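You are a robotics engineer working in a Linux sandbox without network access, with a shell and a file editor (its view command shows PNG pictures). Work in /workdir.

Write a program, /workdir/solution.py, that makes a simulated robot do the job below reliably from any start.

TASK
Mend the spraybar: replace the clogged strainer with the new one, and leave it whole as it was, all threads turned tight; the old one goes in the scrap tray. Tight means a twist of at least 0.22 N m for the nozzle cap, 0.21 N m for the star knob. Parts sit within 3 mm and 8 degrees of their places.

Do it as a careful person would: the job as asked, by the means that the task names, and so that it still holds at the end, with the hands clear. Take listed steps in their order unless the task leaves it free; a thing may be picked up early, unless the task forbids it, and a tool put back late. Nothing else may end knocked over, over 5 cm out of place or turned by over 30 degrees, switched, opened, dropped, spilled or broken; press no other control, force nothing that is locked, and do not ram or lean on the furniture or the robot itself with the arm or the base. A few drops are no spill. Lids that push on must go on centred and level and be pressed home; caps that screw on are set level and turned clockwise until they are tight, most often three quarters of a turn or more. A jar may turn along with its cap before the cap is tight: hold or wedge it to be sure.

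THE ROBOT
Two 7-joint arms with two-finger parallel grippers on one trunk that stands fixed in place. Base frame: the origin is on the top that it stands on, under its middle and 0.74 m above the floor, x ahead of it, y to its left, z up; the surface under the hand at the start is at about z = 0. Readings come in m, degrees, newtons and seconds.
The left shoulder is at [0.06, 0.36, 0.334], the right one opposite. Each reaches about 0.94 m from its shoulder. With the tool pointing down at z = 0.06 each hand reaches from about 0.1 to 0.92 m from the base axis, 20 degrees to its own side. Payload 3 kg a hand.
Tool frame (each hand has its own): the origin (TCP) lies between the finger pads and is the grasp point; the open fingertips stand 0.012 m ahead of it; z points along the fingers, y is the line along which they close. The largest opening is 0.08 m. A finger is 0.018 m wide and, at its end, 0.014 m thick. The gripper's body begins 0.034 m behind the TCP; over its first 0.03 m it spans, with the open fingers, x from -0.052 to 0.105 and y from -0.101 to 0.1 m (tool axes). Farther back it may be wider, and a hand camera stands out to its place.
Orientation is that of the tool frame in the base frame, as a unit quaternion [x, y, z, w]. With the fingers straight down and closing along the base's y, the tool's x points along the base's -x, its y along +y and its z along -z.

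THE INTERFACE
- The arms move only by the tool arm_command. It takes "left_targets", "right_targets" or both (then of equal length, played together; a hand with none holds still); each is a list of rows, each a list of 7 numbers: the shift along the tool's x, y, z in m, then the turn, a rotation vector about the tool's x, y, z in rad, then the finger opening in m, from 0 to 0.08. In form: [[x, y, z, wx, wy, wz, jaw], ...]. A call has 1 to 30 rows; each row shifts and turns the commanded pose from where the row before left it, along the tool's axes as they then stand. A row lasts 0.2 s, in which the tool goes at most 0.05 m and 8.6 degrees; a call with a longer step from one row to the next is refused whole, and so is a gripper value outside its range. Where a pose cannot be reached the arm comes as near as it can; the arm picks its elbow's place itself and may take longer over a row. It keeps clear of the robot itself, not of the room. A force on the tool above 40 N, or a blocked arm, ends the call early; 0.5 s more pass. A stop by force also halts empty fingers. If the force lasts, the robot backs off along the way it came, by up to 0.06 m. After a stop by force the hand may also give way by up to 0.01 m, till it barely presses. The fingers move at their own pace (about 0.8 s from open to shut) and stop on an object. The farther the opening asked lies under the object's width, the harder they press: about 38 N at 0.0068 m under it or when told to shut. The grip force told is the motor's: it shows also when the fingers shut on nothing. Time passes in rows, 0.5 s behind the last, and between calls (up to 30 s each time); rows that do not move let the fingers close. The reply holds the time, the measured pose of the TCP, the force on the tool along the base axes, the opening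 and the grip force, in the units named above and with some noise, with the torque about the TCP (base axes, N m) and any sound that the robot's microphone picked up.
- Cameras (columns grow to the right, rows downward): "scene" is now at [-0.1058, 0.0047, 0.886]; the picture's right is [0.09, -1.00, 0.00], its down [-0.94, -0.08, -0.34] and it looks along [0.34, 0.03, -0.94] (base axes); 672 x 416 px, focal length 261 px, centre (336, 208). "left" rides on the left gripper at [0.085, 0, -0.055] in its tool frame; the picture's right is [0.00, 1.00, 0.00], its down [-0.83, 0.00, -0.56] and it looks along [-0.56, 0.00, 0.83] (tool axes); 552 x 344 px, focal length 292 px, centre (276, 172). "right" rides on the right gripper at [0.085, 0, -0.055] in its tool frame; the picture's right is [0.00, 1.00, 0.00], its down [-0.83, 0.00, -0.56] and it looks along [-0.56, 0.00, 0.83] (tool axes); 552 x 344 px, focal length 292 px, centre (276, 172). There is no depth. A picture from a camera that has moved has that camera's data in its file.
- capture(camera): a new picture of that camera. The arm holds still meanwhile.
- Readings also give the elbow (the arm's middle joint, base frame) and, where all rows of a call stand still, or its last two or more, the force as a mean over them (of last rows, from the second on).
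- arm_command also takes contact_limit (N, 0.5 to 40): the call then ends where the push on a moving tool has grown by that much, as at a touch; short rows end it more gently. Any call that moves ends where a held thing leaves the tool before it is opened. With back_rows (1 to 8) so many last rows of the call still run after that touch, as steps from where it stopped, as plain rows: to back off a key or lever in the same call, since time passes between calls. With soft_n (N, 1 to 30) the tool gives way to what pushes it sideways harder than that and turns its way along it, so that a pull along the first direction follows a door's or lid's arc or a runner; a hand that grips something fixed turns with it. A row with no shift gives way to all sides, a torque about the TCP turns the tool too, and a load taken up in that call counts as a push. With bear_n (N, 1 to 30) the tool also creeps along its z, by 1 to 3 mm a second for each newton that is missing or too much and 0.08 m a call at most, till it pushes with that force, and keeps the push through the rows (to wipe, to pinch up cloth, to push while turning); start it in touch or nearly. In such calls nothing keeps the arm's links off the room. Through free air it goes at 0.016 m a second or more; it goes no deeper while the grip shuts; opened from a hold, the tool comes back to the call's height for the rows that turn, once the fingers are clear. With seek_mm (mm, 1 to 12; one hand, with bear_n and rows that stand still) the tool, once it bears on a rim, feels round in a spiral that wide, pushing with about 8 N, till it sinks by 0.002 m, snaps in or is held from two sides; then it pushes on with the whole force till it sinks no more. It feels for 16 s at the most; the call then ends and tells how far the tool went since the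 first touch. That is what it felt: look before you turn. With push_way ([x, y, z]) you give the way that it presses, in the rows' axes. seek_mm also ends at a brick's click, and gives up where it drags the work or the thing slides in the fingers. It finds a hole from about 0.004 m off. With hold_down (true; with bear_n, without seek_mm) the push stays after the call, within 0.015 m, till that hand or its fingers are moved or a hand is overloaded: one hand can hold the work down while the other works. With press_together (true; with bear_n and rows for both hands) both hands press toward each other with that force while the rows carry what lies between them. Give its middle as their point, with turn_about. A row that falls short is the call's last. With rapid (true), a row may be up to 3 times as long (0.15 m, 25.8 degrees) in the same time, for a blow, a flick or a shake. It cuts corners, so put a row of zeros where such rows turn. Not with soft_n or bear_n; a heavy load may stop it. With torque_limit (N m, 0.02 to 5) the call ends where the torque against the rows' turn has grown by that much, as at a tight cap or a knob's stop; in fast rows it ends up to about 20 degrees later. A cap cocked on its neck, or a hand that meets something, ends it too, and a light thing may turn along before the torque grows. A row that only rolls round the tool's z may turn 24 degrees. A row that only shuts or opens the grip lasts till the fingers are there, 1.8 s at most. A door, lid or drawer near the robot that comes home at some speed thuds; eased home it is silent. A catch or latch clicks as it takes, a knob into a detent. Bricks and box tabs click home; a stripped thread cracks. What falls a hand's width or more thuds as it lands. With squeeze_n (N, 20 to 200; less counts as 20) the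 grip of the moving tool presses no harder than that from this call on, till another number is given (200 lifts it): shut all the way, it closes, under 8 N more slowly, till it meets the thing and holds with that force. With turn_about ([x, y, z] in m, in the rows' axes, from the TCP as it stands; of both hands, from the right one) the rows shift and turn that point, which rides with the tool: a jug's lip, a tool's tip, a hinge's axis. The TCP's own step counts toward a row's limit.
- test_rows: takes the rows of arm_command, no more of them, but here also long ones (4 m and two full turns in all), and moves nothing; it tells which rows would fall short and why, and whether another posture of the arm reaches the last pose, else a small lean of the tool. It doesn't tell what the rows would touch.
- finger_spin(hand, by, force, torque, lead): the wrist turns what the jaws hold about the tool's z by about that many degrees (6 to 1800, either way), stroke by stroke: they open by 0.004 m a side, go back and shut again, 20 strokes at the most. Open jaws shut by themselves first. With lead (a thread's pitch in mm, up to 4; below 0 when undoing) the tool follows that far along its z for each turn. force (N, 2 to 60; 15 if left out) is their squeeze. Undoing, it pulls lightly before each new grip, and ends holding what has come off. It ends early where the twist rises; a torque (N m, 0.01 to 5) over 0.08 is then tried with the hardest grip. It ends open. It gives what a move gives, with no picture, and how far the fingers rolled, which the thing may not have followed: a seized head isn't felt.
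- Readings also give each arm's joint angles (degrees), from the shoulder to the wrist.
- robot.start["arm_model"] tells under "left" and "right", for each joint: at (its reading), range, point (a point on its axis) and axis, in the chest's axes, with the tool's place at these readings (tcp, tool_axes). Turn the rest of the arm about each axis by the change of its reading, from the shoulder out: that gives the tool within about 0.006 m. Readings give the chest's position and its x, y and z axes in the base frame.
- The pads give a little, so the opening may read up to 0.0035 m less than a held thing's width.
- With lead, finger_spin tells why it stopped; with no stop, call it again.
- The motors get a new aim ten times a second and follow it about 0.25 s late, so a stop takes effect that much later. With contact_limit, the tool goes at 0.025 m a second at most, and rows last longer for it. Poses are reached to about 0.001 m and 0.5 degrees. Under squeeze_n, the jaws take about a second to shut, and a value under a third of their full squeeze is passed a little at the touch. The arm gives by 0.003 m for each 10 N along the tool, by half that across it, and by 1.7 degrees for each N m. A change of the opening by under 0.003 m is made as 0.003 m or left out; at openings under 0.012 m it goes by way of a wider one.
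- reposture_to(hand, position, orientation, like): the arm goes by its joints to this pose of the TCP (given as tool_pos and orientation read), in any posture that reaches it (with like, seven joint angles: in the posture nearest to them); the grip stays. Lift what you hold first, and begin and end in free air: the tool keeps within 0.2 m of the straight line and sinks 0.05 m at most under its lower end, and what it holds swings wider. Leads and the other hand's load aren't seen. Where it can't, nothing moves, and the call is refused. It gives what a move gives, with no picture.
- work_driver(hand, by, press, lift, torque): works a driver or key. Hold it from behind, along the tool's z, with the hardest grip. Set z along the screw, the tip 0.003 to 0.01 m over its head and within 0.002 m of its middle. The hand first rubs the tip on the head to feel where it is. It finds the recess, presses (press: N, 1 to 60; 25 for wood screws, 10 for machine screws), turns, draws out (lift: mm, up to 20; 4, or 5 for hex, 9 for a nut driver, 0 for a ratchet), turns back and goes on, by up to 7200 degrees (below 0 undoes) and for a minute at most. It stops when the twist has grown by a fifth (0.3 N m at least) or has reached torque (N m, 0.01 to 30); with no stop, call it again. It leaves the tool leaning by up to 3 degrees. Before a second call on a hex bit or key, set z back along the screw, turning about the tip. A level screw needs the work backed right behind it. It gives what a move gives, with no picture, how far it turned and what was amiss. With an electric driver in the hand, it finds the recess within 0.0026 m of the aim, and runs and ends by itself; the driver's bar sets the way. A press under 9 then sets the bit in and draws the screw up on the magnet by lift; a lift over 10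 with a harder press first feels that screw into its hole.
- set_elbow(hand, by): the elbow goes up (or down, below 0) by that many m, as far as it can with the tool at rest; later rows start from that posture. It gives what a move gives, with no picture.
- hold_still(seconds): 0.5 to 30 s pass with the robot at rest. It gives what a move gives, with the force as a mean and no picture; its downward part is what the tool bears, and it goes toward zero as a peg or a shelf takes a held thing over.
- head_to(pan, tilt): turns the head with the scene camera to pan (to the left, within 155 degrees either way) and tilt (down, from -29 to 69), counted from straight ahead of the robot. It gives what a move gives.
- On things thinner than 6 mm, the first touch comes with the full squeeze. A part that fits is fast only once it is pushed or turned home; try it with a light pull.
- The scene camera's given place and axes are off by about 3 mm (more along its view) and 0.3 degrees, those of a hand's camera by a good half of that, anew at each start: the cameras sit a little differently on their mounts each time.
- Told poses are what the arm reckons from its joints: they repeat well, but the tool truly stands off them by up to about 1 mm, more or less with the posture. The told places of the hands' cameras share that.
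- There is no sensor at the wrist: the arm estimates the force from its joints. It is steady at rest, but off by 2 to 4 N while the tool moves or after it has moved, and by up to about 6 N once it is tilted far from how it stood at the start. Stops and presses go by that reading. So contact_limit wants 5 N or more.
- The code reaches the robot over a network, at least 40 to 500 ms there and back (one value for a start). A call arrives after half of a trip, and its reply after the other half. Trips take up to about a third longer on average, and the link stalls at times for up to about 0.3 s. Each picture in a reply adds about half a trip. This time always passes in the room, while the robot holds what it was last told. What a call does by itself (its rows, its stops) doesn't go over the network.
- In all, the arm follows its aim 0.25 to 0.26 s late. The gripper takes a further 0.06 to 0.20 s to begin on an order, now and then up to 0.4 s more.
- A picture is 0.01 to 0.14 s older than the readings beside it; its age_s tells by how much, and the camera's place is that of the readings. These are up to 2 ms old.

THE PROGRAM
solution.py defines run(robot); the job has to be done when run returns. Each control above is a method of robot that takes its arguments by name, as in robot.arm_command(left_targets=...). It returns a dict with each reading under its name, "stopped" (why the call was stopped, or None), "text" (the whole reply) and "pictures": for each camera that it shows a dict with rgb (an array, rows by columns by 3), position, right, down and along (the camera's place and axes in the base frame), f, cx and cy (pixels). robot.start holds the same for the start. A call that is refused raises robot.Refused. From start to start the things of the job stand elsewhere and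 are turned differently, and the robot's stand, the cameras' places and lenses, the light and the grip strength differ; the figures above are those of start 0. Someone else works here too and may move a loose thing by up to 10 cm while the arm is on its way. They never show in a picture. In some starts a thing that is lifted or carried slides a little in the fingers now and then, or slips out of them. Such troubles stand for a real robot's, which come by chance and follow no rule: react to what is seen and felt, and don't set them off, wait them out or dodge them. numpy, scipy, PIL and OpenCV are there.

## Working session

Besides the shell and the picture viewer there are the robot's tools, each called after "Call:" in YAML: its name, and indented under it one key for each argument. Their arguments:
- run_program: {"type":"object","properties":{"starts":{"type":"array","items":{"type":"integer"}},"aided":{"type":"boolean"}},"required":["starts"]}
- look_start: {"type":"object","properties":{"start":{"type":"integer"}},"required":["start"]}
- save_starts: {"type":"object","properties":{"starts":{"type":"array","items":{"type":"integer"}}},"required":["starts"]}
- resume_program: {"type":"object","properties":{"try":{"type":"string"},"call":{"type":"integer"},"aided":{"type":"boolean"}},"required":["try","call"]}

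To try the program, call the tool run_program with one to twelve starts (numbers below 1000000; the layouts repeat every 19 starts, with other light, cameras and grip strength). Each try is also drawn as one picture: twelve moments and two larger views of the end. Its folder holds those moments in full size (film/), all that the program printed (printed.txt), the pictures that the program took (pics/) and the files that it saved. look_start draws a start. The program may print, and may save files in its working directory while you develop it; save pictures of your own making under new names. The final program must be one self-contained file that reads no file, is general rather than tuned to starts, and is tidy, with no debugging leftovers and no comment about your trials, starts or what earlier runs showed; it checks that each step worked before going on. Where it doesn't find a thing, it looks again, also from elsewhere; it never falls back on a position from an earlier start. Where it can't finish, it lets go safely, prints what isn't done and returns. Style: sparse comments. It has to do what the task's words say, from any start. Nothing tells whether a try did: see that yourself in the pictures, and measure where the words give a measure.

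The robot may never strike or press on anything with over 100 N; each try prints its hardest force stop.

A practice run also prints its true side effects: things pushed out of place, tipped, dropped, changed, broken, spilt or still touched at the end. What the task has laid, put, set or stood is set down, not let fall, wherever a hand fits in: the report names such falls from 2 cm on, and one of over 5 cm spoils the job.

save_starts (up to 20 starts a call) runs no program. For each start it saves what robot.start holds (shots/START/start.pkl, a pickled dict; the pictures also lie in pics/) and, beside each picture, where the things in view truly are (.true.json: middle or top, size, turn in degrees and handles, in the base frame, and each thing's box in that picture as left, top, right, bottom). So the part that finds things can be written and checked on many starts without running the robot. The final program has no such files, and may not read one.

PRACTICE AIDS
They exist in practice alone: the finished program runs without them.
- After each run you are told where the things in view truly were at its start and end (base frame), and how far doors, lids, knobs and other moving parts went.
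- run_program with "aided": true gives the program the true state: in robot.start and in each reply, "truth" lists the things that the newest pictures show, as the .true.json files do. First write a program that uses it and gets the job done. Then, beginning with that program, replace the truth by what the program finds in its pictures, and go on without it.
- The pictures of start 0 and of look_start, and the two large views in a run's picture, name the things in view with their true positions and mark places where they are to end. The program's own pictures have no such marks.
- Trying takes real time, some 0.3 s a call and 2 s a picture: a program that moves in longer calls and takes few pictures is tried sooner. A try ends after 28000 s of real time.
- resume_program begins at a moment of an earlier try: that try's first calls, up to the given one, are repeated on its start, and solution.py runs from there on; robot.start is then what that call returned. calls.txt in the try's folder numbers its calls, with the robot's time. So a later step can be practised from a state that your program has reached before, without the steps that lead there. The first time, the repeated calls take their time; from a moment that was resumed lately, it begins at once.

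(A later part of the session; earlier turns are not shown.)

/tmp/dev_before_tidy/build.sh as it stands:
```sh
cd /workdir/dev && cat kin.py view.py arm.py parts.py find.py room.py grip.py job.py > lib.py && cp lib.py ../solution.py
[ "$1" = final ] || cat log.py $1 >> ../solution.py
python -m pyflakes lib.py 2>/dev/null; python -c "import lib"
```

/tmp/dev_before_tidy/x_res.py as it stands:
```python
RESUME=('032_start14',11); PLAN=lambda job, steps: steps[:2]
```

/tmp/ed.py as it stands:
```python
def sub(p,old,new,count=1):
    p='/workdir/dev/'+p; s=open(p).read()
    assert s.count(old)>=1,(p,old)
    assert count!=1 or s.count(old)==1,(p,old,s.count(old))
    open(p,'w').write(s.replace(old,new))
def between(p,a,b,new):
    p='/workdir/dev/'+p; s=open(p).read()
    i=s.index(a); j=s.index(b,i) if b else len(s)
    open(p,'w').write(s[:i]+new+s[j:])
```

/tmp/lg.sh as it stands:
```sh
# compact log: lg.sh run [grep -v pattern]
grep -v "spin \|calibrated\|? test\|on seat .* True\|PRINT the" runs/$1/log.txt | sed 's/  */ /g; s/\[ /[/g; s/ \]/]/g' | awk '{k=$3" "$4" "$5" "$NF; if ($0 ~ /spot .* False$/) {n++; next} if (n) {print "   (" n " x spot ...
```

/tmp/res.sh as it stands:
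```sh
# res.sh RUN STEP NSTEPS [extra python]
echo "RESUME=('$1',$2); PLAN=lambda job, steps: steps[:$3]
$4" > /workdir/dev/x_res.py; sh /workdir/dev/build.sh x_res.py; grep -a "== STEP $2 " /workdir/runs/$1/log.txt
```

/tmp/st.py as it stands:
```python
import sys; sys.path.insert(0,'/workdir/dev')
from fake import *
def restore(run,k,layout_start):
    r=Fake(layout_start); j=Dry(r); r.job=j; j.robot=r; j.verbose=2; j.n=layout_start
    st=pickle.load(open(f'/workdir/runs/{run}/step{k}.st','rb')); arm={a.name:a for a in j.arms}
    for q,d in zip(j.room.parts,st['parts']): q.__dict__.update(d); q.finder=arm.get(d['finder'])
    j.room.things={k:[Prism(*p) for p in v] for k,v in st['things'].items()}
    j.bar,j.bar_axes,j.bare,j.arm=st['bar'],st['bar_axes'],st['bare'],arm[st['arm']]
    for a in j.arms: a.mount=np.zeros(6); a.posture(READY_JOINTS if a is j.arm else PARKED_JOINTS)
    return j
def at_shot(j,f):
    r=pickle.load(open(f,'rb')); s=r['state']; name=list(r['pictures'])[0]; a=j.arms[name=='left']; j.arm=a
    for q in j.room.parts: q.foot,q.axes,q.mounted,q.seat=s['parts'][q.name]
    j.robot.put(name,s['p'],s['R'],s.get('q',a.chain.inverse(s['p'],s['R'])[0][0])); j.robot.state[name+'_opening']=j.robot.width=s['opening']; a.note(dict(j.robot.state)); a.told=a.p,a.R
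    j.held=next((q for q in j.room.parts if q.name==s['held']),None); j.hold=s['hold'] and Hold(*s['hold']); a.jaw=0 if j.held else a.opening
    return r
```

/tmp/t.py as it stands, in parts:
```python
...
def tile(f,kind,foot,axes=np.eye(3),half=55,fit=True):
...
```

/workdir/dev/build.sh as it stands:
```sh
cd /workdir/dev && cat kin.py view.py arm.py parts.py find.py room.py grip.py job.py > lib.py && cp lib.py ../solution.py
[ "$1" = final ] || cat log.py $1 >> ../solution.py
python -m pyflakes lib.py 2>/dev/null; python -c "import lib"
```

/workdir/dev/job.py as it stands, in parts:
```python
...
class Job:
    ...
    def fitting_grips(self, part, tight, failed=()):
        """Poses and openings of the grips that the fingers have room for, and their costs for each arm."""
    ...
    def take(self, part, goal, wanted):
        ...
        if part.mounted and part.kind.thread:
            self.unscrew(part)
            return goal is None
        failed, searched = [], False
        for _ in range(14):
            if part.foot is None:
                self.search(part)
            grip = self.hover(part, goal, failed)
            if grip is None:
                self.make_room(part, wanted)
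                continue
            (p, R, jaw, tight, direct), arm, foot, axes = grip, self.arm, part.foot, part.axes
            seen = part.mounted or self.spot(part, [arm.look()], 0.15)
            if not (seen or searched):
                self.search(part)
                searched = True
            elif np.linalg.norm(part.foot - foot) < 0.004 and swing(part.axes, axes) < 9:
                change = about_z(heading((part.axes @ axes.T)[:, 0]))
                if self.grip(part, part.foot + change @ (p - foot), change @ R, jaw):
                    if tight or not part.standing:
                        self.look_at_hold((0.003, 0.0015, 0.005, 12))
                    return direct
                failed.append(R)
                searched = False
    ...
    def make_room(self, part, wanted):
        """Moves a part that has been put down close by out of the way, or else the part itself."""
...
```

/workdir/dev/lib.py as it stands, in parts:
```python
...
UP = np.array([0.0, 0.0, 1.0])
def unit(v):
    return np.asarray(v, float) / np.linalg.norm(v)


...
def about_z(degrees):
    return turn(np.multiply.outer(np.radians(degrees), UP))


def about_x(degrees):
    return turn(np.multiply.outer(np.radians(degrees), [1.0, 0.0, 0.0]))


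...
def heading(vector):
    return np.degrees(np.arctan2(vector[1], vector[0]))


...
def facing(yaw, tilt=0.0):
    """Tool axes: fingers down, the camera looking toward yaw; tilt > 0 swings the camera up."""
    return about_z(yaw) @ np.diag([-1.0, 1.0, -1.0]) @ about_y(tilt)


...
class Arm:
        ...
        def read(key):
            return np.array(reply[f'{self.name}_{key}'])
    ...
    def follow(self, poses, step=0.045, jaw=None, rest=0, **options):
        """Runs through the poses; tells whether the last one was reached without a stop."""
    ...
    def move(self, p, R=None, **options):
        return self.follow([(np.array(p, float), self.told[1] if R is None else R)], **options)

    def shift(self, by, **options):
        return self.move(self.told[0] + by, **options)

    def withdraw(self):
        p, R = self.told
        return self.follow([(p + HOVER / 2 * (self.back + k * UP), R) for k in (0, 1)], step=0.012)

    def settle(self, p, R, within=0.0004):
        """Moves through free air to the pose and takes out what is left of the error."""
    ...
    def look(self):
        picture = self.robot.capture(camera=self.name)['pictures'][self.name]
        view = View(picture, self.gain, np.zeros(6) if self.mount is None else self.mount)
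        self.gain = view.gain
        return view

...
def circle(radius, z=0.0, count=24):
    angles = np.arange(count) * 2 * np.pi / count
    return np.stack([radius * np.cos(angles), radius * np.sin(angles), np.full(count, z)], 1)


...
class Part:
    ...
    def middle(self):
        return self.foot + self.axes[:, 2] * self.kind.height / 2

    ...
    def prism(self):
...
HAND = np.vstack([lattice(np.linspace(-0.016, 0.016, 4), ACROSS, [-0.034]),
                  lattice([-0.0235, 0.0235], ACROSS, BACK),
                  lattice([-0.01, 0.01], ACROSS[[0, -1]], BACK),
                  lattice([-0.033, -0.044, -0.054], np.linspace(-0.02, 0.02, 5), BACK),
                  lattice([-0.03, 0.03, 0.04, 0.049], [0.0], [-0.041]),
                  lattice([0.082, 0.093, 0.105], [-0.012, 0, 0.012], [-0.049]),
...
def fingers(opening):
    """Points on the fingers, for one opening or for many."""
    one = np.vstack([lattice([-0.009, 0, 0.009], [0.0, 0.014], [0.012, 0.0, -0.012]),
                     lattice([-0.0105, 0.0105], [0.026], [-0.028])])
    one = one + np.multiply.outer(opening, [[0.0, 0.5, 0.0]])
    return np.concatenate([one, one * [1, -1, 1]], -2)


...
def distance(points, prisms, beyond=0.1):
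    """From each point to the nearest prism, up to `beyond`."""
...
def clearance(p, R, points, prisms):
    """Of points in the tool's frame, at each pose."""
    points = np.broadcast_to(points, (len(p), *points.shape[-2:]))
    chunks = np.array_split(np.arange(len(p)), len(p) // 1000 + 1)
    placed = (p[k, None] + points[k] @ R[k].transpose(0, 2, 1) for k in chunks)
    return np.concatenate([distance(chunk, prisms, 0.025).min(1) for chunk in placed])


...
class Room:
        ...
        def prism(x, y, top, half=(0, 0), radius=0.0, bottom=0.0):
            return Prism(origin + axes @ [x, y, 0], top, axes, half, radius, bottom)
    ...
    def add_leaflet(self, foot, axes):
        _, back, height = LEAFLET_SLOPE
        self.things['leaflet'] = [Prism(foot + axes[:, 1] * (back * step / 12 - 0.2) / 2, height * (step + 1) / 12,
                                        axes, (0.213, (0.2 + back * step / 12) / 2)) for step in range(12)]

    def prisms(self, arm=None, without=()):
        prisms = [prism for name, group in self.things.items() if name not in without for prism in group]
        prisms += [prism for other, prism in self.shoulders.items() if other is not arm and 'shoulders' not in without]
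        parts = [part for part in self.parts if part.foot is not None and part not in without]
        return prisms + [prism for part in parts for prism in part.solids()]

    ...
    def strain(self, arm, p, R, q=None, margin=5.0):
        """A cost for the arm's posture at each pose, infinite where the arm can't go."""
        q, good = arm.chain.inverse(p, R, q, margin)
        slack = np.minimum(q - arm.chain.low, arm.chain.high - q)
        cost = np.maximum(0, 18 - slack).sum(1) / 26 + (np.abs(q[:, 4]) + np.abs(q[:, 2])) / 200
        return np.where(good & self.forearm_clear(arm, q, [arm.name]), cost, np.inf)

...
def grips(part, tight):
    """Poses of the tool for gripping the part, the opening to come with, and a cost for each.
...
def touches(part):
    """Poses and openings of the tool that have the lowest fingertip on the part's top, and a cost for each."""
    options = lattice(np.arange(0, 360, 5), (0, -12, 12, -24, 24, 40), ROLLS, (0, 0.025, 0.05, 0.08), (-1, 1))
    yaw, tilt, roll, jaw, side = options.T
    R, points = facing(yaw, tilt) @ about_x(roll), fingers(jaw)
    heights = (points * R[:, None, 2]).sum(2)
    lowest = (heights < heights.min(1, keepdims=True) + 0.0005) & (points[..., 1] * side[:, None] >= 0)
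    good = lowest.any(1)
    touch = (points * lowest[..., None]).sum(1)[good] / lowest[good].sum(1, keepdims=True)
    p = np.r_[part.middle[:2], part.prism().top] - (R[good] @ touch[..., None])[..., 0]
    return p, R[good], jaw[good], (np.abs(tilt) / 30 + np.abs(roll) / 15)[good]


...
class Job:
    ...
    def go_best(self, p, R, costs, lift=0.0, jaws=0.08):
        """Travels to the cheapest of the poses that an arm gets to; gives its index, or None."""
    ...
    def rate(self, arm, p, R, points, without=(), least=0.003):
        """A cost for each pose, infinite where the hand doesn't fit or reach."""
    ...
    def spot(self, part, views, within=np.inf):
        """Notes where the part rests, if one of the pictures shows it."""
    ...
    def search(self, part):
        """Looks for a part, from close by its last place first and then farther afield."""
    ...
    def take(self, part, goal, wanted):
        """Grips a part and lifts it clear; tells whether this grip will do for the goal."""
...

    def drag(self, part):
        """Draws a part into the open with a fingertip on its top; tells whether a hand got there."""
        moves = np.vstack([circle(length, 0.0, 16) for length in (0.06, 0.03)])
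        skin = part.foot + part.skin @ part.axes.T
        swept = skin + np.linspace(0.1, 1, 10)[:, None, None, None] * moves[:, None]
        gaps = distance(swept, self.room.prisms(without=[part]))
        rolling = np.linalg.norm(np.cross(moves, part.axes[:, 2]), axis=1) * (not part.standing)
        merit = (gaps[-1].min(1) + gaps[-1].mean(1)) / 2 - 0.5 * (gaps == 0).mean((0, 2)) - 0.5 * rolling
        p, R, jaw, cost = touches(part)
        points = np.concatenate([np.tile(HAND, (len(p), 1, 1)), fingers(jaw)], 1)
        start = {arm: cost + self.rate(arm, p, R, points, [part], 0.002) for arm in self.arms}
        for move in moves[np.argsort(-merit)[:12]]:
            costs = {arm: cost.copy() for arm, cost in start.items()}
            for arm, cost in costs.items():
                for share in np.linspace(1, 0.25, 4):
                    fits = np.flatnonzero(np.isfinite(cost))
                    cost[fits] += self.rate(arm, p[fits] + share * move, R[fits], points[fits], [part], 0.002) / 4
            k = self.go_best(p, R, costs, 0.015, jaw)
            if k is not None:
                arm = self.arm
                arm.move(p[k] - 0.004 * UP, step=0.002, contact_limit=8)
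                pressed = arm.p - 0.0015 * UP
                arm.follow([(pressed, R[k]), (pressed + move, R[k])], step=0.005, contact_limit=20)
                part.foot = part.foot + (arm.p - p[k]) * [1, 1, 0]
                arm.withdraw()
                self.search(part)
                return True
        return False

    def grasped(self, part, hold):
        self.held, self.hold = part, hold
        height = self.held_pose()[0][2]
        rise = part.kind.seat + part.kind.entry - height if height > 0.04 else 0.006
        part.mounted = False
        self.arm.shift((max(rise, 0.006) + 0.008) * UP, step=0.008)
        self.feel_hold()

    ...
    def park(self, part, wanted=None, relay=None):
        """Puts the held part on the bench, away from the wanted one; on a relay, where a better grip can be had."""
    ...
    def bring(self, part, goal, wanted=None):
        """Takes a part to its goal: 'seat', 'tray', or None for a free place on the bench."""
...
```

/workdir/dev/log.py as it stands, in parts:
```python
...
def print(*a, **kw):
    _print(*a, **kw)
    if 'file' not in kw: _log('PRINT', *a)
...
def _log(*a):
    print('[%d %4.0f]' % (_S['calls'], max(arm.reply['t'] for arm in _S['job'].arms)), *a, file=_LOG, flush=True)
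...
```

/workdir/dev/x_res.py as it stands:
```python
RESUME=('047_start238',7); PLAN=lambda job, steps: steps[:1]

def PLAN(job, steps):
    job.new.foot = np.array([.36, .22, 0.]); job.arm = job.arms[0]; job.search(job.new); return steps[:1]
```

Call:
resume_program:
  try: "047_start238"
  call: 295
  aided: true

```text
start 238: the program ran to its end; ended at 1021 s after 89 calls; force stops 0; side effects: none; picture: runs/048_start238/film.png
truly, at the start (base frame, m): new strainer middle [0.223, 0.265, 0.017], turned 150.0 degrees; brass tip middle [0.26, 0.145, 0.09], turned -90.0 degrees; nozzle guard middle [0.26, 0.1, 0.089], turned -90.0 degrees; star knob middle [0.26, 0.288, 0.105], turned -90.0 degrees; star knob middle [0.26, -0.088, 0.105], turned -90.0 degrees; leaflet middle [0.573, 0.162, 0.133], turned -107.0 degrees; strainer block middle [0.25, 0.39, 0.015], turned -90.0 degrees
truly, at the end (base frame, m): brass tip middle [0.26, 0.235, 0.09], turned -90.0 degrees; new strainer middle [0.26, 0.145, 0.066], turned -109.0 degrees; brass tip middle [0.36, 0.14, 0.012], turned -120.0 degrees; brass tip middle [0.26, 0.055, 0.09], turned -90.0 degrees; brass tip middle [0.26, -0.035, 0.09], turned -90.0 degrees; nozzle guard middle [0.48, -0.321, 0.007], turned -90.0 degrees; nozzle cap middle [0.26, 0.235, 0.075], turned -90.0 degrees; nozzle cap middle [0.159, 0.159, 0.015], turned -120.0 degrees; nozzle cap middle [0.26, 0.055, 0.075], turned -90.0 degrees; nozzle cap middle [0.26, -0.035, 0.075], turned -90.0 degrees; star knob middle [0.379, 0.3, 0.009], turned 70.0 degrees; star knob middle [0.381, -0.1, 0.009], turned -39.0 degrees; scrap tray middle [0.26, -0.235, 0.014], turned -90.0 degrees
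```

```bash
cd /workdir; sh /tmp/lg.sh 048_start238 150
```

```text
[241 902] spot new strainer True [0.362 0.222 0.034] lean 180
[241 902] spot block True [0.252 0.391 0.] lean 0
[241 902] == STEP 7 fit the new strainer
[243 907] hover new strainer ('r [0.364 0.222 0.052] yaw -157 tilt -15 roll -0', 'jaw 0.033', '', 'relay')
[244 907] spot new strainer True [0.362 0.221 0.034] lean 180
[262 932] hold new strainer r [0.398 -0.218 0.036] yaw 83 tilt 53 roll 0 op 0.0200 dz -56.8 err [-0.3 -1.8 -2.7] lean 112/112
[271 943] spot new strainer True [0.406 -0.185 0.007] err [-0.9 -1.8 -0.2] lean 82/82
[273 947] hover new strainer ('r [0.404 -0.218 0.052] yaw 86 tilt -21 roll -0', 'jaw 0.033', '', 'relay')
[274 947] spot new strainer True [0.407 -0.185 0.007] err [-1.3 -2.2 -0.2] lean 82/82
[283 957] hold new strainer r [0.403 -0.218 0.03] yaw 86 tilt -21 roll 0 op 0.0200 dz -12.8 err [-1.3 -1. 1.5] lean 74/82
[292 968] hold new strainer r [0.4 -0.215 0.051] yaw 86 tilt 54 roll 0 op 0.0200 dz -12.6 err [-0.5 0.6 1.5] lean 0/7
[301 979] spot new strainer True [0.399 -0.216 0.] err [-1.2 -0. 0.] lean 0/0
[303 986] hover new strainer ('r [0.399 -0.216 0.073] yaw -19 tilt 0 roll 0', 'jaw 0.033', '', '')
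[304 986] spot new strainer True [0.4 -0.216 0.] err [-1.5 -0.3 0.] lean 0/0
[315 1001] hold new strainer r [0.261 0.146 0.126] yaw -0 tilt -0 roll 0 op 0.0200 dz -0.6 err [-0.7 -1.2 -0.1] lean 0/1
[327 1021] cpu 10 s
```

```bash
cd /workdir; export OMP_NUM_THREADS=1; cat > /tmp/k12.py <<'E'
exec(open('/tmp/st.py').read())
j=restore('047_start238',7,10); part=j.new; part.foot=np.array([.223,.265,0]); j.cap.foot=np.array([.4,0,0])
p,R,jaw,cost=grips(part,True); print(len(p))
f=clearance(p,R,fingers(jaw),j.room.prisms(without=[part]))
ok=f>0.001; p,R,jaw,cost,f=p[ok],R[ok],jaw[ok],cost[ok],f[ok]; print('fingers fit',len(p))
G={k:clearance(p,R,HAND,v) for k,v in j.room.things.items() if k in('bar','necks','nozzles','left','mast')}
G['sh']=clearance(p,R,HAND,[j.room.shoulders[j.arms[1]]]); G['block']=clearance(p,R,HAND,[j.block.prism()])
bar=np.minimum.reduce([G[k] for k in('bar','necks','nozzles','block')])>0.001; print('bar fits',bar.sum())
for k in np.flatnonzero(bar)[np.argsort(-np.minimum(G['left'],G['sh'])[bar]-1e-4*np.minimum(G['left'],0.02)[bar])][:25]:
    r=R[k]; print('yaw %4.0f tilt %3.0f roll %3.0f'%(heading([r[1,1],-r[0,1]]),np.degrees(np.arcsin(r[2,0])),np.degrees(np.arcsin(r[2,1]))),p[k],'f %.1f'%(f[k]*1e3),{n:round(float(v[k])*1e3,1) for n,v in G.items() if n in('bar','nozzles','left','sh')},[np.isfinite(j.room.strain(a,p[k][None],r[None]))[0] for a in j.arms])
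E
python /tmp/k12.py | sed 's/np.//g' | cut -c1-170
```

```text
26352
fingers fit 897
bar fits 406
yaw -173 tilt   8 roll -12 [0.216 0.263 0.037] f 1.9 {'left': 10.9, 'bar': 8.7, 'nozzles': 1.9, 'sh': 25.0} [True_, False_]
yaw -175 tilt   8 roll   0 [0.216 0.264 0.038] f 1.3 {'left': 7.4, 'bar': 4.3, 'nozzles': 8.8, 'sh': 18.0} [True_, False_]
yaw -170 tilt   8 roll   0 [0.216 0.264 0.034] f 2.0 {'left': 1.3, 'bar': 1.4, 'nozzles': 5.3, 'sh': 19.6} [True_, False_]
yaw -170 tilt   8 roll   0 [0.216 0.264 0.038] f 2.6 {'left': 0.8, 'bar': 5.4, 'nozzles': 5.9, 'sh': 19.1} [True_, False_]
yaw -145 tilt  53 roll   7 [0.214 0.259 0.036] f 2.8 {'left': 0.0, 'bar': 8.7, 'nozzles': 25.0, 'sh': 25.0} [False_, False_]
yaw -155 tilt  53 roll  14 [0.216 0.263 0.036] f 3.7 {'left': 0.0, 'bar': 25.0, 'nozzles': 25.0, 'sh': 21.8} [False_, False_]
yaw -155 tilt  53 roll  14 [0.218 0.265 0.039] f 1.3 {'left': 0.0, 'bar': 25.0, 'nozzles': 25.0, 'sh': 17.8} [False_, False_]
yaw -155 tilt  53 roll  14 [0.216 0.261 0.036] f 2.5 {'left': 0.0, 'bar': 25.0, 'nozzles': 25.0, 'sh': 22.2} [False_, False_]
yaw -145 tilt  60 roll   6 [0.216 0.261 0.035] f 2.3 {'left': 0.0, 'bar': 5.0, 'nozzles': 25.0, 'sh': 25.0} [False_, False_]
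yaw -145 tilt  60 roll   6 [0.218 0.263 0.039] f 1.3 {'left': 0.0, 'bar': 4.5, 'nozzles': 24.0, 'sh': 25.0} [False_, False_]
yaw -145 tilt  60 roll   6 [0.217 0.261 0.035] f 1.4 {'left': 0.0, 'bar': 4.1, 'nozzles': 25.0, 'sh': 25.0} [False_, False_]
yaw -145 tilt  60 roll   6 [0.214 0.259 0.035] f 3.1 {'left': 0.0, 'bar': 7.1, 'nozzles': 25.0, 'sh': 25.0} [False_, False_]
yaw -146 tilt  25 roll  22 [0.218 0.265 0.038] f 1.3 {'left': 0.0, 'bar': 20.7, 'nozzles': 6.6, 'sh': 0.0} [False_, False_]
yaw -142 tilt  35 roll  10 [0.215 0.259 0.037] f 2.0 {'left': 0.0, 'bar': 21.9, 'nozzles': 11.4, 'sh': 0.0} [False_, False_]
yaw -149 tilt  35 roll  19 [0.217 0.264 0.038] f 1.9 {'left': 0.0, 'bar': 25.0, 'nozzles': 14.2, 'sh': 0.0} [False_, False_]
yaw -144 tilt  45 roll   8 [0.217 0.262 0.036] f 1.6 {'left': 0.0, 'bar': 14.3, 'nozzles': 15.3, 'sh': 12.9} [False_, False_]
yaw -152 tilt  45 roll  17 [0.216 0.263 0.037] f 2.8 {'left': 0.0, 'bar': 25.0, 'nozzles': 24.0, 'sh': 0.0} [False_, False_]
yaw -152 tilt  45 roll  17 [0.216 0.261 0.037] f 1.9 {'left': 0.0, 'bar': 25.0, 'nozzles': 24.9, 'sh': 0.0} [False_, False_]
yaw -145 tilt  53 roll   7 [0.217 0.261 0.036] f 1.9 {'left': 0.0, 'bar': 7.3, 'nozzles': 21.9, 'sh': 25.0} [False_, False_]
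yaw -145 tilt  53 roll   7 [0.217 0.26  0.036] f 1.2 {'left': 0.0, 'bar': 7.2, 'nozzles': 22.3, 'sh': 25.0} [False_, False_]
yaw -150 tilt  60 roll   6 [0.216 0.262 0.035] f 2.9 {'left': 0.0, 'bar': 13.4, 'nozzles': 25.0, 'sh': 25.0} [False_, False_]
yaw -150 tilt  60 roll   6 [0.218 0.263 0.039] f 1.9 {'left': 0.0, 'bar': 12.7, 'nozzles': 25.0, 'sh': 25.0} [False_, False_]
yaw -150 tilt  60 roll   6 [0.217 0.261 0.035] f 2.0 {'left': 0.0, 'bar': 12.7, 'nozzles': 25.0, 'sh': 25.0} [False_, False_]
yaw -150 tilt  60 roll   6 [0.214 0.26  0.035] f 4.3 {'left': 0.0, 'bar': 15.2, 'nozzles': 25.0, 'sh': 25.0} [False_, False_]
yaw -161 tilt  60 roll  12 [0.215 0.263 0.035] f 2.4 {'left': 0.0, 'bar': 25.0, 'nozzles': 25.0, 'sh': 25.0} [False_, False_]
```

```bash
cd /workdir; export OMP_NUM_THREADS=1; cat >> /tmp/k12.py <<'E'
print('left ok')
for k in np.flatnonzero(bar&(G['left']>0)):
    r=R[k]; print('yaw %4.0f tilt %3.0f roll %3.0f'%(heading([r[1,1],-r[0,1]]),np.degrees(np.arcsin(r[2,0])),np.degrees(np.arcsin(r[2,1]))),p[k],'f %.1f'%(f[k]*1e3),{n:round(float(v[k])*1e3,1) for n,v in G.items() if n in('bar','nozzles','left','sh')},[np.isfinite(j.room.strain(a,p[k][None],r[None]))[0] for a in j.arms])
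E
python /tmp/k12.py | sed 's/np.//g' | cut -c1-170 | awk '/left ok/{f=1} f' | head -40
```

```text
left ok
yaw -175 tilt   8 roll   0 [0.216 0.264 0.038] f 1.3 {'left': 7.4, 'bar': 4.3, 'nozzles': 8.8, 'sh': 18.0} [True_, False_]
yaw -173 tilt   8 roll -12 [0.216 0.263 0.037] f 1.9 {'left': 10.9, 'bar': 8.7, 'nozzles': 1.9, 'sh': 25.0} [True_, False_]
yaw -170 tilt   8 roll   0 [0.216 0.264 0.034] f 2.0 {'left': 1.3, 'bar': 1.4, 'nozzles': 5.3, 'sh': 19.6} [True_, False_]
yaw -170 tilt   8 roll   0 [0.216 0.264 0.038] f 2.6 {'left': 0.8, 'bar': 5.4, 'nozzles': 5.9, 'sh': 19.1} [True_, False_]
```

```bash
cd /workdir; cat > /tmp/exp1.txt <<'E'

def PLAN(job, steps):
    job.room.things.pop('leaflet'); job.room.add_leaflet(np.array([.583,.174,0])+.095*about_z(78)[:,1],about_z(78))
    part = job.new
    def trial(off, yaw, roll, direction, press, step):
        if part.axes[2,2] < .99: job.bring(part, None)
        job.search(part)
        if part.axes[2,2] < .99: job.bring(part, None)
        R = facing(yaw) @ about_x(roll); pts = fingers(0.08); h = pts @ R[2]
        low = (h < h.min() + .0005) & (pts[:, 1] * (R[2, 1] if roll else 1) * (-1 if roll else 1) > 0)
        u = about_z(direction)[:, 0]
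        def pose(): return np.r_[part.middle[:2], .034] - off * u - R @ pts[low].mean(0)
        job.go_best(pose()[None], R[None], {job.arms[0]: np.zeros(1)}, .03, .08)
        arm = job.arm; job.spot(part, [arm.look()], .1); p = pose(); f0 = part.foot
        arm.settle(p + .01 * UP, R)
        arm.move(p - .004 * UP, step=.002, contact_limit=8)
        pressed = arm.p - press * UP; F = arm.reply[arm.name + '_wrist_force']
        arm.follow([(pressed, R), (pressed + .03 * u, R)], step=step, contact_limit=20); F2 = arm.reply[arm.name + '_wrist_force']
        arm.withdraw(); job.search(part)
        _log('TRIAL', off, yaw, roll, direction, press, step, 'dz %.1f' % ((pressed[2] + press - p[2]) * 1e3), F, F2, 'moved', (part.foot - f0).round(3), 'up %.2f' % part.axes[2, 2])
    for a in [(.003, 0, 0, 0, .0015, .005), (.003, 0, 0, 45, .0015, .005), (.003, 0, 0, -90, .0015, .005), (0, 0, 0, 180, .0015, .005), (0, 0, 0, 90, .0015, .005), (.002, 0, 12, 0, .0015, .005), (.002, 0, 12, 150, .0015, .005)]:
        trial(*a)
    return []
E
sh /tmp/res.sh 047_start235 7 1 "$(cat /tmp/exp1.txt)"
```

```text
[232  744] == STEP 7 fit the new strainer
```

Call:
resume_program:
  try: "047_start235"
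  call: 232
  aided: true

```text
start 235: the program ran to its end; ended at 1082 s after 303 calls; force stops 0; side effects: none; picture: runs/049_start235/film.png
truly, at the start (base frame, m): brass tip middle [0.26, 0.235, 0.09], turned -90.0 degrees; new strainer middle [0.333, 0.275, 0.017], turned -50.0 degrees; brass tip middle [0.26, 0.145, 0.09], turned -90.0 degrees; brass tip middle [0.26, 0.055, 0.09], turned -90.0 degrees; brass tip middle [0.26, -0.035, 0.09], turned -90.0 degrees; nozzle guard middle [0.26, 0.1, 0.089], turned -90.0 degrees; nozzle cap middle [0.26, 0.235, 0.075], turned -90.0 degrees; nozzle cap middle [0.26, 0.145, 0.075], turned -90.0 degrees; nozzle cap middle [0.26, 0.055, 0.075], turned -90.0 degrees; nozzle cap middle [0.26, -0.035, 0.075], turned -90.0 degrees; star knob middle [0.26, -0.088, 0.105], turned -90.0 degrees; scrap tray top [0.26, -0.235, 0.004], turned -90.0 degrees; leaflet middle [0.583, 0.173, 0.133], turned -102.0 degrees; thread tape box middle [0.69, 0.62, 0.045], turned -86.0 degrees
truly, at the end (base frame, m): brass tip middle [0.261, 0.235, 0.09], turned -90.0 degrees; new strainer middle [0.365, 0.139, 0.009], turned -85.0 degrees; brass tip middle [0.201, 0.12, 0.012], turned -60.0 degrees; brass tip middle [0.26, 0.055, 0.09], turned -90.0 degrees; brass tip middle [0.26, -0.035, 0.09], turned -90.0 degrees; nozzle guard middle [0.46, -0.421, 0.007], turned -90.0 degrees; nozzle cap middle [0.26, 0.235, 0.075], turned -90.0 degrees; nozzle cap middle [0.14, 0.06, 0.015], turned 116.0 degrees; nozzle cap middle [0.26, 0.055, 0.075], turned -90.0 degrees; nozzle cap middle [0.26, -0.035, 0.075], turned -90.0 degrees; star knob middle [0.14, 0.16, 0.009], turned 107.0 degrees; star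 knob middle [0.14, -0.08, 0.009], turned -69.0 degrees; clogged strainer middle [0.259, -0.234, 0.021], turned -120.0 degrees; scrap tray top [0.26, -0.235, 0.004], turned -90.0 degrees; scrap tray middle [0.26, -0.235, 0.014], turned -90.0 degrees
```

```bash
cd /workdir; grep -a "TRIAL\|Stopped\|CRASH" runs/049_start235/log.txt | cut -c1-200
```

```text
[253  781] TRIAL 0.003 0 0 0 0.0015 0.005 dz 0.1 [-0.4, 1.1, -1.7] [-2.9, 0.7, -0.2] moved [0.012 0.002 0.   ] up 1.00
[269  798] TRIAL 0.003 0 0 45 0.0015 0.005 dz 0.7 [0.1, 0.0, -0.2] [-2.1, 0.7, 1.4] moved [0.001 0.003 0.   ] up 1.00
[285  816] TRIAL 0.003 0 0 -90 0.0015 0.005 dz 2.2 [0.6, 0.6, -0.6] [-1.3, -0.5, -0.4] moved [0.001 0.001 0.   ] up 1.00
[301  833] TRIAL 0 0 0 180 0.0015 0.005 dz 2.0 [-1.1, 1.6, -0.8] [-0.9, 0.0, -2.1] moved [ 0.007 -0.009  0.007] up 0.14
[381  917] TRIAL 0 0 0 90 0.0015 0.005 dz -5.3 [-1.6, -0.9, 0.1] [-2.2, 0.0, -1.8] moved [ 0.    -0.001  0.   ] up 0.14
[458  998] TRIAL 0.002 0 12 0 0.0015 0.005 dz -4.1 [-0.9, -0.2, -1.4] [-1.5, 0.7, -2.1] moved [0.001 0.    0.   ] up 0.14
[532 1076] TRIAL 0.002 0 12 150 0.0015 0.005 dz -4.5 [-0.7, 0.6, -0.8] [-1.0, -0.1, 0.2] moved [ 0.001 -0.     0.   ] up 0.14
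```

```bash
cd /workdir; cat > /tmp/exp1.txt <<'E'

def PLAN(job, steps):
    job.room.things.pop('leaflet'); job.room.add_leaflet(np.array([.583,.174,0])+.095*about_z(78)[:,1],about_z(78))
    part = job.new; job.search(part)
    def trial(off, yaw, roll, direction, bear, step):
        for _ in range(4):
            if part.axes[2,2] < .99: job.take(part, 'seat', None); job.park(part, relay='seat')
        R = facing(yaw) @ about_x(roll); pts = fingers(0.08); h = pts @ R[2]
        low = (h < h.min() + .0005) & (pts[:, 1] * (R[2, 1] if roll else 1) * (-1 if roll else 1) > 0)
        u = about_z(direction)[:, 0]
        def pose(): return np.r_[part.middle[:2], .034] - off * u - R @ pts[low].mean(0)
        job.go_best(pose()[None], R[None], {a: np.zeros(1) for a in job.arms}, .03, .08)
        arm = job.arm; job.spot(part, [arm.look()], .1); p = pose(); f0 = part.foot
        arm.settle(p + .01 * UP, R)
        arm.move(p + .001 * UP, step=.002, contact_limit=8)
        way = (R.T @ -UP).tolist()
        arm.follow([arm.told], rest=4, bear_n=bear, push_way=way); arm.told = arm.p, R
        pressed = arm.p; F = arm.reply[arm.name + '_wrist_force']
        arm.shift(.03 * u, step=step, bear_n=bear, push_way=way); F2 = arm.reply[arm.name + '_wrist_force']; z2 = arm.p[2]; arm.told = arm.p, R
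        arm.withdraw(); job.search(part)
        _log('TRIAL', off, yaw, roll, direction, bear, step, 'dz %.1f %.1f' % ((pressed[2] - p[2]) * 1e3, (z2 - p[2]) * 1e3), F, F2, 'moved', (part.foot - f0).round(3), 'up %.2f' % part.axes[2, 2])
    for a in [(.003, 0, 0, 0, 8, .004), (.003, 0, 0, 45, 8, .004), (.003, 0, 0, -90, 8, .004), (0, 0, 0, 180, 8, .004), (0, 0, 0, -90, 8, .004), (.002, 0, 12, 0, 8, .004), (.002, 0, 12, 150, 8, .004)]:
        trial(*a)
    return []
E
sh /tmp/res.sh 047_start235 7 1 "$(cat /tmp/exp1.txt)"
```

```text
[232  744] == STEP 7 fit the new strainer
```

Call:
resume_program:
  try: "047_start235"
  call: 232
  aided: true

```text
start 235: the program ran to its end; ended at 980 s after 176 calls; force stops 0; side effects: none; picture: runs/050_start235/film.png
truly, at the start (base frame, m): brass tip middle [0.26, 0.235, 0.09], turned -90.0 degrees; new strainer middle [0.333, 0.275, 0.017], turned -50.0 degrees; brass tip middle [0.26, 0.145, 0.09], turned -90.0 degrees; brass tip middle [0.26, 0.055, 0.09], turned -90.0 degrees; brass tip middle [0.26, -0.035, 0.09], turned -90.0 degrees; nozzle guard middle [0.26, 0.1, 0.089], turned -90.0 degrees; nozzle cap middle [0.26, 0.235, 0.075], turned -90.0 degrees; nozzle cap middle [0.26, 0.145, 0.075], turned -90.0 degrees; nozzle cap middle [0.26, 0.055, 0.075], turned -90.0 degrees; nozzle cap middle [0.26, -0.035, 0.075], turned -90.0 degrees; star knob middle [0.26, -0.088, 0.105], turned -90.0 degrees; scrap tray top [0.26, -0.235, 0.004], turned -90.0 degrees; leaflet middle [0.583, 0.173, 0.133], turned -102.0 degrees; thread tape box middle [0.69, 0.62, 0.045], turned -86.0 degrees
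truly, at the end (base frame, m): brass tip middle [0.261, 0.235, 0.09], turned -91.0 degrees; new strainer middle [0.373, 0.205, 0.009], turned -128.0 degrees; brass tip middle [0.201, 0.12, 0.012], turned -60.0 degrees; brass tip middle [0.26, 0.055, 0.09], turned -90.0 degrees; brass tip middle [0.26, -0.035, 0.09], turned -90.0 degrees; nozzle guard middle [0.46, -0.421, 0.007], turned -90.0 degrees; nozzle cap middle [0.26, 0.235, 0.075], turned -90.0 degrees; nozzle cap middle [0.14, 0.06, 0.015], turned 116.0 degrees; nozzle cap middle [0.26, 0.055, 0.075], turned -90.0 degrees; nozzle cap middle [0.26, -0.035, 0.075], turned -90.0 degrees; star knob middle [0.14, 0.16, 0.009], turned 107.0 degrees; star knob middle [0.14, -0.08, 0.009], turned -69.0 degrees; clogged strainer middle [0.259, -0.234, 0.021], turned -120.0 degrees; scrap tray top [0.26, -0.235, 0.004], turned -90.0 degrees; scrap tray middle [0.26, -0.235, 0.014], turned -90.0 degrees
```

```bash
cd /workdir; grep -a "TRIAL\|Stopped\|CRASH\| ! " runs/050_start235/log.txt | cut -c1-200
```

```text
[254  782] TRIAL 0.003 0 0 0 8 0.004 dz 0.0 1.8 [-1.7, -0.5, 7.7] [-30.5, -2.9, 14.4] moved [0.013 0.004 0.   ] up 1.00
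[268  799] TRIAL 0.003 0 0 45 8 0.004 dz 0.1 2.1 [-3.2, -1.8, 8.5] [-0.8, 1.3, -0.1] moved [0.    0.004 0.   ] up 1.00
[282  815] TRIAL 0.003 0 0 -90 8 0.004 dz 0.5 -1.4 [-2.8, -1.2, 8.9] [-1.5, 0.4, 4.2] moved [-0.04   0.013  0.007] up 0.14
[363  924] TRIAL 0 0 0 180 8 0.004 dz 0.0 -0.2 [-1.9, -3.6, 7.1] [2.8, 0.1, 7.3] moved [-0.027  0.003  0.   ] up 1.00
[377  940] TRIAL 0 0 0 -90 8 0.004 dz -0.3 -0.5 [-0.3, -2.3, 6.8] [-0.5, 2.8, 9.0] moved [ 0.001 -0.027  0.   ] up 1.00
[391  957] TRIAL 0.002 0 12 0 8 0.004 dz -0.3 -0.6 [-2.9, -1.6, 8.7] [-2.4, 0.4, 6.3] moved [0.029 0.003 0.   ] up 1.00
[405  974] TRIAL 0.002 0 12 150 8 0.004 dz -0.3 -1.2 [-1.3, -1.1, 8.5] [-3.1, 0.6, 5.9] moved [0.01  0.004 0.007] up 0.14
```

```bash
cd /workdir; export OMP_NUM_THREADS=1; cat > /tmp/e1.py <<'E'
exec(open('/tmp/ed.py').read())
between('job.py','''    def drag(self, part):''','''    def grasped(self, part, hold):''','''    def drags(self, part):
        """Moves that bring the part into the open, the best first, each with the tool's poses, openings and costs."""
        moves = np.vstack([circle(length, 0.0, 16) for length in (0.06, 0.03)])
        skin = part.foot + part.skin @ part.axes.T
        swept = skin + np.linspace(0.1, 1, 10)[:, None, None, None] * moves[:, None]
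        gaps = distance(swept, self.room.prisms(without=[part]))
        rolling = np.linalg.norm(np.cross(moves, part.axes[:, 2]), axis=1) * (not part.standing)
        merit = (gaps[-1].min(1) + gaps[-1].mean(1)) / 2 - 0.5 * (gaps == 0).mean((0, 2)) - 0.5 * rolling
        p, R, jaw, cost = touches(part)
        points = np.concatenate([np.tile(HAND, (len(p), 1, 1)), fingers(jaw)], 1)
        start = {arm: cost + self.rate(arm, p, R, points, [part], 0.002) for arm in self.arms}
        plans = []
        for k in np.argsort(-merit)[:14]:
            # A standing part topples unless the fingertip bears on it all along the way of the move.
            toppling = 40 * np.abs(R[:, :, 2] @ unit(moves[k])) * part.standing
            costs = {arm: cost + toppling - 100 * merit[k] for arm, cost in start.items()}
            for arm, cost in costs.items():
                for share in np.linspace(1, 0.25, 4):
                    at = np.flatnonzero(np.isfinite(cost))
                    cost[at] += self.rate(arm, p[at] + share * moves[k], R[at], points[at], [part], 0.002) / 4
            plans.append((moves[k], p, R, jaw, costs))
        return sorted(plans, key=lambda plan: min(cost.min() for cost in plan[-1].values()))

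    def drag(self, part):
        """Draws a part into the open with a fingertip on its top; tells whether a hand got there."""
        for move, p, R, jaw, costs in self.drags(part):
            k = self.go_best(p, R, costs, 0.015, jaw)
            if k is not None:
                arm, before = self.arm, part.middle
                if self.spot(part, [arm.look()], 0.15) and np.linalg.norm(part.middle - before) > 0.004:
                    return True
                p = p[k] + part.middle - before - 0.001 * unit(move)
                arm.move(p + 0.001 * UP, step=0.002, contact_limit=8)
                pressing = dict(bear_n=8, push_way=(R[k].T @ -UP).tolist())
                arm.follow([arm.told], rest=4, **pressing)
                arm.told = arm.p, R[k]
                arm.shift(move, step=0.004, contact_limit=20, **pressing)
                part.foot, arm.told = part.foot + (arm.p - p) * [1, 1, 0], (arm.p, R[k])
                arm.withdraw()
                self.search(part)
                return True
        return False

''')
sub('grip.py','''    return p, R[good], jaw[good], (np.abs(tilt) / 30 + np.abs(roll) / 15)[good]
''','''    return p, R[good], jaw[good], (np.abs(tilt) / 30 + np.abs(roll) / 15 + 5 * part.standing * (tilt * roll != 0))[good]
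''')
E
python /tmp/e1.py; sh dev/build.sh; grep -n "def drags" -A3 dev/lib.py | head; grep -n "def grasped" -B3 -A1 dev/lib.py; cat > /tmp/k13.py <<'E'
exec(open('/tmp/st.py').read())
for run in ('047_start238','038_start200','038_start219'):
    j=restore(run,7,10); t=time.time()
    plans=j.drags(j.new); print(run,j.new.foot,'%.0f s'%(time.time()-t))
    for move,p,R,jaw,costs in plans[:4]:
        a=min(costs,key=lambda a:costs[a].min()); k=costs[a].argmin(); r=R[k]
        print('  ',move[:2],a.name,'%.1f'%costs[a][k],p[k],'yaw %4.0f tilt %3.0f roll %3.0f'%(heading([r[1,1],-r[0,1]]),np.degrees(np.arcsin(r[2,0])),np.degrees(np.arcsin(r[2,1]))),jaw[k],'dir %.0f'%heading(move))
E
python /tmp/k13.py
```

```text
1407:    def drags(self, part):
1408-        """Moves that bring the part into the open, the best first, each with the tool's poses, openings and costs."""
1409-        moves = np.vstack([circle(length, 0.0, 16) for length in (0.06, 0.03)])
1410-        skin = part.foot + part.skin @ part.axes.T
1447-                return True
1448-        return False
1449-
1450:    def grasped(self, part, hold):
1451-        self.held, self.hold = part, hold
047_start238 [0.223 0.266 0.   ] 3 s
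   [-0.055 -0.023] right -0.1 [0.215 0.22  0.046] yaw  170 tilt   0 roll   0 0.08 dir -158
   [-0.023 -0.055] right 0.0 [0.215 0.22  0.046] yaw  170 tilt   0 roll   0 0.08 dir -113
   [-0.042 -0.042] right 0.2 [0.219 0.219 0.046] yaw  175 tilt   0 roll   0 0.08 dir -135
   [-0.021 -0.021] right 0.9 [0.219 0.219 0.046] yaw  175 tilt   0 roll   0 0.08 dir -135
038_start200 [0.225 0.26  0.   ] 3 s
   [-0.055 -0.023] right -2.0 [0.221 0.214 0.046] yaw  175 tilt   0 roll   0 0.08 dir -158
   [-0.042 -0.042] right -1.4 [0.221 0.214 0.046] yaw  175 tilt   0 roll   0 0.08 dir -135
   [-0.023 -0.055] right -0.1 [0.221 0.214 0.046] yaw  175 tilt   0 roll   0 0.08 dir -113
   [-0.028 -0.011] right 0.3 [0.221 0.214 0.046] yaw  175 tilt   0 roll   0 0.08 dir -158
038_start219 [0.224 0.268 0.   ] 3 s
   [-0.03  0.  ] right 3.3 [0.22  0.218 0.057] yaw  175 tilt   0 roll  12 0.08 dir 180
   [-0.055 -0.023] right 4.3 [0.215 0.218 0.057] yaw  170 tilt   0 roll  12 0.08 dir -158
   [-0.028  0.011] right 5.4 [0.215 0.218 0.057] yaw  170 tilt   0 roll  12 0.08 dir 158
   [-0.042 -0.042] right 5.7 [0.22  0.218 0.057] yaw  175 tilt   0 roll  12 0.08 dir -135
```

```bash
cd /workdir; export OMP_NUM_THREADS=1; cat > /tmp/e1.py <<'E'
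exec(open('/tmp/ed.py').read())
sub('job.py','''        plans = []
        for k in np.argsort(-merit)[:14]:
''','''        foot, plans = part.foot, []
        for k in np.argsort(-merit)[:14]:
            part.foot = foot + moves[k]
            grip = min([8.0] + [cost.min() for cost in self.fitting_grips(part, False)[-1].values()])
            part.foot = foot
''')
sub('job.py','''cost + toppling - 100 * merit[k] for''','''cost + toppling + grip / 2 - 100 * merit[k] for''')
sub('job.py','''np.linalg.norm(part.middle - before) > 0.004:''','''np.linalg.norm(part.middle - before) > 0.0025:''')
E
python /tmp/e1.py; sh dev/build.sh; python /tmp/k13.py; sh /tmp/res.sh 047_start238 7 1
```

```text
047_start238 [0.223 0.266 0.   ] 3 s
   [-0.023 -0.055] right 0.6 [0.215 0.22  0.046] yaw  170 tilt   0 roll   0 0.08 dir -113
   [-0.042 -0.042] right 1.1 [0.219 0.219 0.046] yaw  175 tilt   0 roll   0 0.08 dir -135
   [-0.021 -0.021] right 2.4 [0.219 0.219 0.046] yaw  175 tilt   0 roll   0 0.08 dir -135
   [-0.055 -0.023] right 3.9 [0.215 0.22  0.046] yaw  170 tilt   0 roll   0 0.08 dir -158
038_start200 [0.225 0.26  0.   ] 3 s
   [-0.055 -0.023] right -1.0 [0.221 0.214 0.046] yaw  175 tilt   0 roll   0 0.08 dir -158
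   [-0.042 -0.042] right -0.6 [0.221 0.214 0.046] yaw  175 tilt   0 roll   0 0.08 dir -135
   [-0.023 -0.055] right 0.5 [0.221 0.214 0.046] yaw  175 tilt   0 roll   0 0.08 dir -113
   [-0.028 -0.011] right 4.3 [0.221 0.214 0.046] yaw  175 tilt   0 roll   0 0.08 dir -158
038_start219 [0.224 0.268 0.   ] 3 s
   [-0.042 -0.042] right 6.6 [0.22  0.218 0.057] yaw  175 tilt   0 roll  12 0.08 dir -135
   [-0.03  0.  ] right 7.3 [0.22  0.218 0.057] yaw  175 tilt   0 roll  12 0.08 dir 180
   [-0.055 -0.023] right 8.3 [0.215 0.218 0.057] yaw  170 tilt   0 roll  12 0.08 dir -158
   [-0.023 -0.055] right 9.0 [0.22  0.218 0.057] yaw  175 tilt   0 roll  12 0.08 dir -113
[238  800] == STEP 7 fit the new strainer
```

Call:
resume_program:
  try: "047_start238"
  call: 238
  aided: true

```text
start 238: the program ran to its end; ended at 880 s after 45 calls; force stops 0; side effects: none; picture: runs/051_start238/film.png
truly, at the start (base frame, m): new strainer middle [0.223, 0.265, 0.017], turned 150.0 degrees; brass tip middle [0.26, 0.145, 0.09], turned -90.0 degrees; nozzle guard middle [0.26, 0.1, 0.089], turned -90.0 degrees; star knob middle [0.26, 0.288, 0.105], turned -90.0 degrees; star knob middle [0.26, -0.088, 0.105], turned -90.0 degrees; leaflet middle [0.573, 0.162, 0.133], turned -107.0 degrees; strainer block middle [0.25, 0.39, 0.015], turned -90.0 degrees
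truly, at the end (base frame, m): brass tip middle [0.26, 0.235, 0.09], turned -90.0 degrees; new strainer middle [0.26, 0.145, 0.066], turned 164.0 degrees; brass tip middle [0.36, 0.14, 0.012], turned -120.0 degrees; brass tip middle [0.26, 0.055, 0.09], turned -90.0 degrees; brass tip middle [0.26, -0.035, 0.09], turned -90.0 degrees; nozzle guard middle [0.48, -0.321, 0.007], turned -90.0 degrees; nozzle cap middle [0.26, 0.235, 0.075], turned -90.0 degrees; nozzle cap middle [0.159, 0.159, 0.015], turned -120.0 degrees; nozzle cap middle [0.26, 0.055, 0.075], turned -90.0 degrees; nozzle cap middle [0.26, -0.035, 0.075], turned -90.0 degrees; star knob middle [0.379, 0.3, 0.009], turned 70.0 degrees; star knob middle [0.381, -0.1, 0.009], turned -39.0 degrees; clogged strainer middle [0.261, -0.235, 0.021], turned -104.0 degrees; scrap tray top [0.26, -0.235, 0.004], turned -90.0 degrees; scrap tray middle [0.26, -0.235, 0.014], turned -90.0 degrees
```

```bash
cd /workdir; sh /tmp/lg.sh 051_start238 150; sh /tmp/res.sh 038_start219 7 1
```

```text
[238 800] == STEP 7 fit the new strainer
[246 817] hover new strainer None
   (1 x spot False)
[257 842] spot new strainer True [0.202 0.212 0.] err [-1. -1.4 0.] lean 0/0
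[257 842] spot block True [0.251 0.393 0.] err [-0.7 -3.1 0.] lean 0/0
[257 842] DRAG new strainer True
[259 848] hover new strainer ('r [0.199 0.21 0.068] yaw 165 tilt 8 roll -0', 'jaw 0.033', '', '')
[260 848] spot new strainer True [0.202 0.212 0.] err [-1. -0.9 0.] lean 0/0
[271 860] hold new strainer r [0.258 0.146 0.125] yaw 180 tilt 8 roll -0 op 0.0200 dz 0.3 err [-0.9 -0.6 0.5] lean 0/0
[283 880] cpu 5 s
[240  806] == STEP 7 fit the new strainer
```

Call:
resume_program:
  try: "038_start219"
  call: 240
  aided: true

```text
start 219: the program ran to its end; ended at 890 s after 49 calls; force stops 0; side effects: none; picture: runs/052_start219/film.png
truly, at the start (base frame, m): brass tip middle [0.26, 0.235, 0.09], turned -90.0 degrees; new strainer middle [0.223, 0.265, 0.017], turned 150.0 degrees; brass tip middle [0.26, 0.145, 0.09], turned -90.0 degrees; brass tip middle [0.26, 0.055, 0.09], turned -90.0 degrees; brass tip middle [0.26, -0.035, 0.09], turned -90.0 degrees; nozzle guard middle [0.26, 0.1, 0.089], turned -90.0 degrees; star knob middle [0.26, 0.288, 0.105], turned -90.0 degrees; star knob middle [0.26, -0.088, 0.105], turned -90.0 degrees; leaflet middle [0.573, 0.161, 0.133], turned -107.0 degrees; strainer block middle [0.25, 0.39, 0.015], turned -90.0 degrees; thread tape box middle [0.69, 0.62, 0.045], turned -86.0 degrees
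truly, at the end (base frame, m): brass tip middle [0.26, 0.235, 0.09], turned -90.0 degrees; new strainer middle [0.26, 0.144, 0.066], turned 165.0 degrees; brass tip middle [0.362, 0.14, 0.012], turned -120.0 degrees; brass tip middle [0.26, 0.055, 0.09], turned -90.0 degrees; brass tip middle [0.26, -0.035, 0.09], turned -90.0 degrees; nozzle guard middle [0.44, -0.14, 0.007], turned -60.0 degrees; nozzle cap middle [0.26, 0.235, 0.075], turned -90.0 degrees; nozzle cap middle [0.16, 0.159, 0.015], turned -120.0 degrees; nozzle cap middle [0.26, 0.055, 0.075], turned -90.0 degrees; nozzle cap middle [0.26, -0.035, 0.075], turned -90.0 degrees; star knob middle [0.38, 0.321, 0.009], turned -27.0 degrees; star knob middle [0.139, -0.081, 0.009], turned -41.0 degrees; clogged strainer middle [0.262, -0.232, 0.021], turned -107.0 degrees; scrap tray top [0.26, -0.235, 0.004], turned -90.0 degrees; scrap tray middle [0.26, -0.235, 0.014], turned -90.0 degrees
```

```bash
cd /workdir; sh /tmp/lg.sh 052_start219 150
```

```text
[240 806] == STEP 7 fit the new strainer
[248 831] hover new strainer ('r [0.217 0.265 0.072] yaw -169 tilt 8 roll -12', 'jaw 0.031', 'TIGHT', 'relay')
[249 831] spot new strainer True [0.223 0.263 0.] err [-0.2 1.7 0.] lean 0/0
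[255 831] hover new strainer None
   (1 x spot False)
[265 853] spot new strainer True [0.201 0.212 0.] err [1.3 0.7 0.] lean 0/0
[265 853] spot block True [0.25 0.39 0.] err [0.1 0.1 0.] lean 0/0
[265 853] DRAG new strainer True
[267 858] hover new strainer ('r [0.198 0.21 0.068] yaw 165 tilt 8 roll -0', 'jaw 0.033', '', '')
[268 858] spot new strainer True [0.202 0.211 0.] err [0.2 1.5 0.] lean 0/0
[277 869] hold new strainer r [0.258 0.143 0.126] yaw 180 tilt 8 roll 0 op 0.0200 dz -0.4 err [0.1 1.1 0.3] lean 0/1
[289 889] cpu 6 s
```

```bash
cd /workdir; export OMP_NUM_THREADS=1; cat > /tmp/e1.py <<'E'
exec(open('/tmp/ed.py').read())
sub('job.py','''                arm, before = self.arm, part.middle
                if self.spot(part, [arm.look()], 0.15) and np.linalg.norm(part.middle - before) > 0.0025:
                    return True
                p = p[k] + part.middle - before - 0.001 * unit(move)
''','''                arm, p = self.arm, p[k] - 0.001 * unit(move)
''')
sub('job.py','''            if grip is None:
                self.make_room(part, wanted)
                continue
''','''            if grip is None:
                if searched or part.mounted:
                    self.make_room(part, wanted)
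                else:
                    self.search(part)
                searched = True
                continue
''')
E
python /tmp/e1.py; sh dev/build.sh; sed -n '/def take/,/def grip(/p' dev/job.py
```

```text
    def take(self, part, goal, wanted):
        """Grips a part and lifts it clear; tells whether this grip will do for the goal."""
        if part.mounted and part.kind.thread:
            self.unscrew(part)
            return goal is None
        failed, searched = [], False
        for _ in range(14):
            if part.foot is None:
                self.search(part)
            grip = self.hover(part, goal, failed)
            if grip is None:
                if searched or part.mounted:
                    self.make_room(part, wanted)
                else:
                    self.search(part)
                searched = True
                continue
            (p, R, jaw, tight, direct), arm, foot, axes = grip, self.arm, part.foot, part.axes
            seen = part.mounted or self.spot(part, [arm.look()], 0.15)
            if not (seen or searched):
                self.search(part)
                searched = True
            elif np.linalg.norm(part.foot - foot) < 0.004 and swing(part.axes, axes) < 9:
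                change = about_z(heading((part.axes @ axes.T)[:, 0]))
                if self.grip(part, part.foot + change @ (p - foot), change @ R, jaw):
                    if tight or not part.standing:
                        self.look_at_hold((0.003, 0.0015, 0.005, 12))
                    return direct
                failed.append(R)
                searched = False
                if not seen and len(failed) > 1:
                    self.decoys.append(part.prism())
                if part.mounted or not seen:
                    self.search(part)
        raise Trouble(f'could not grip the {part.name}')

    def grip(self, part, p, R, jaw):
```

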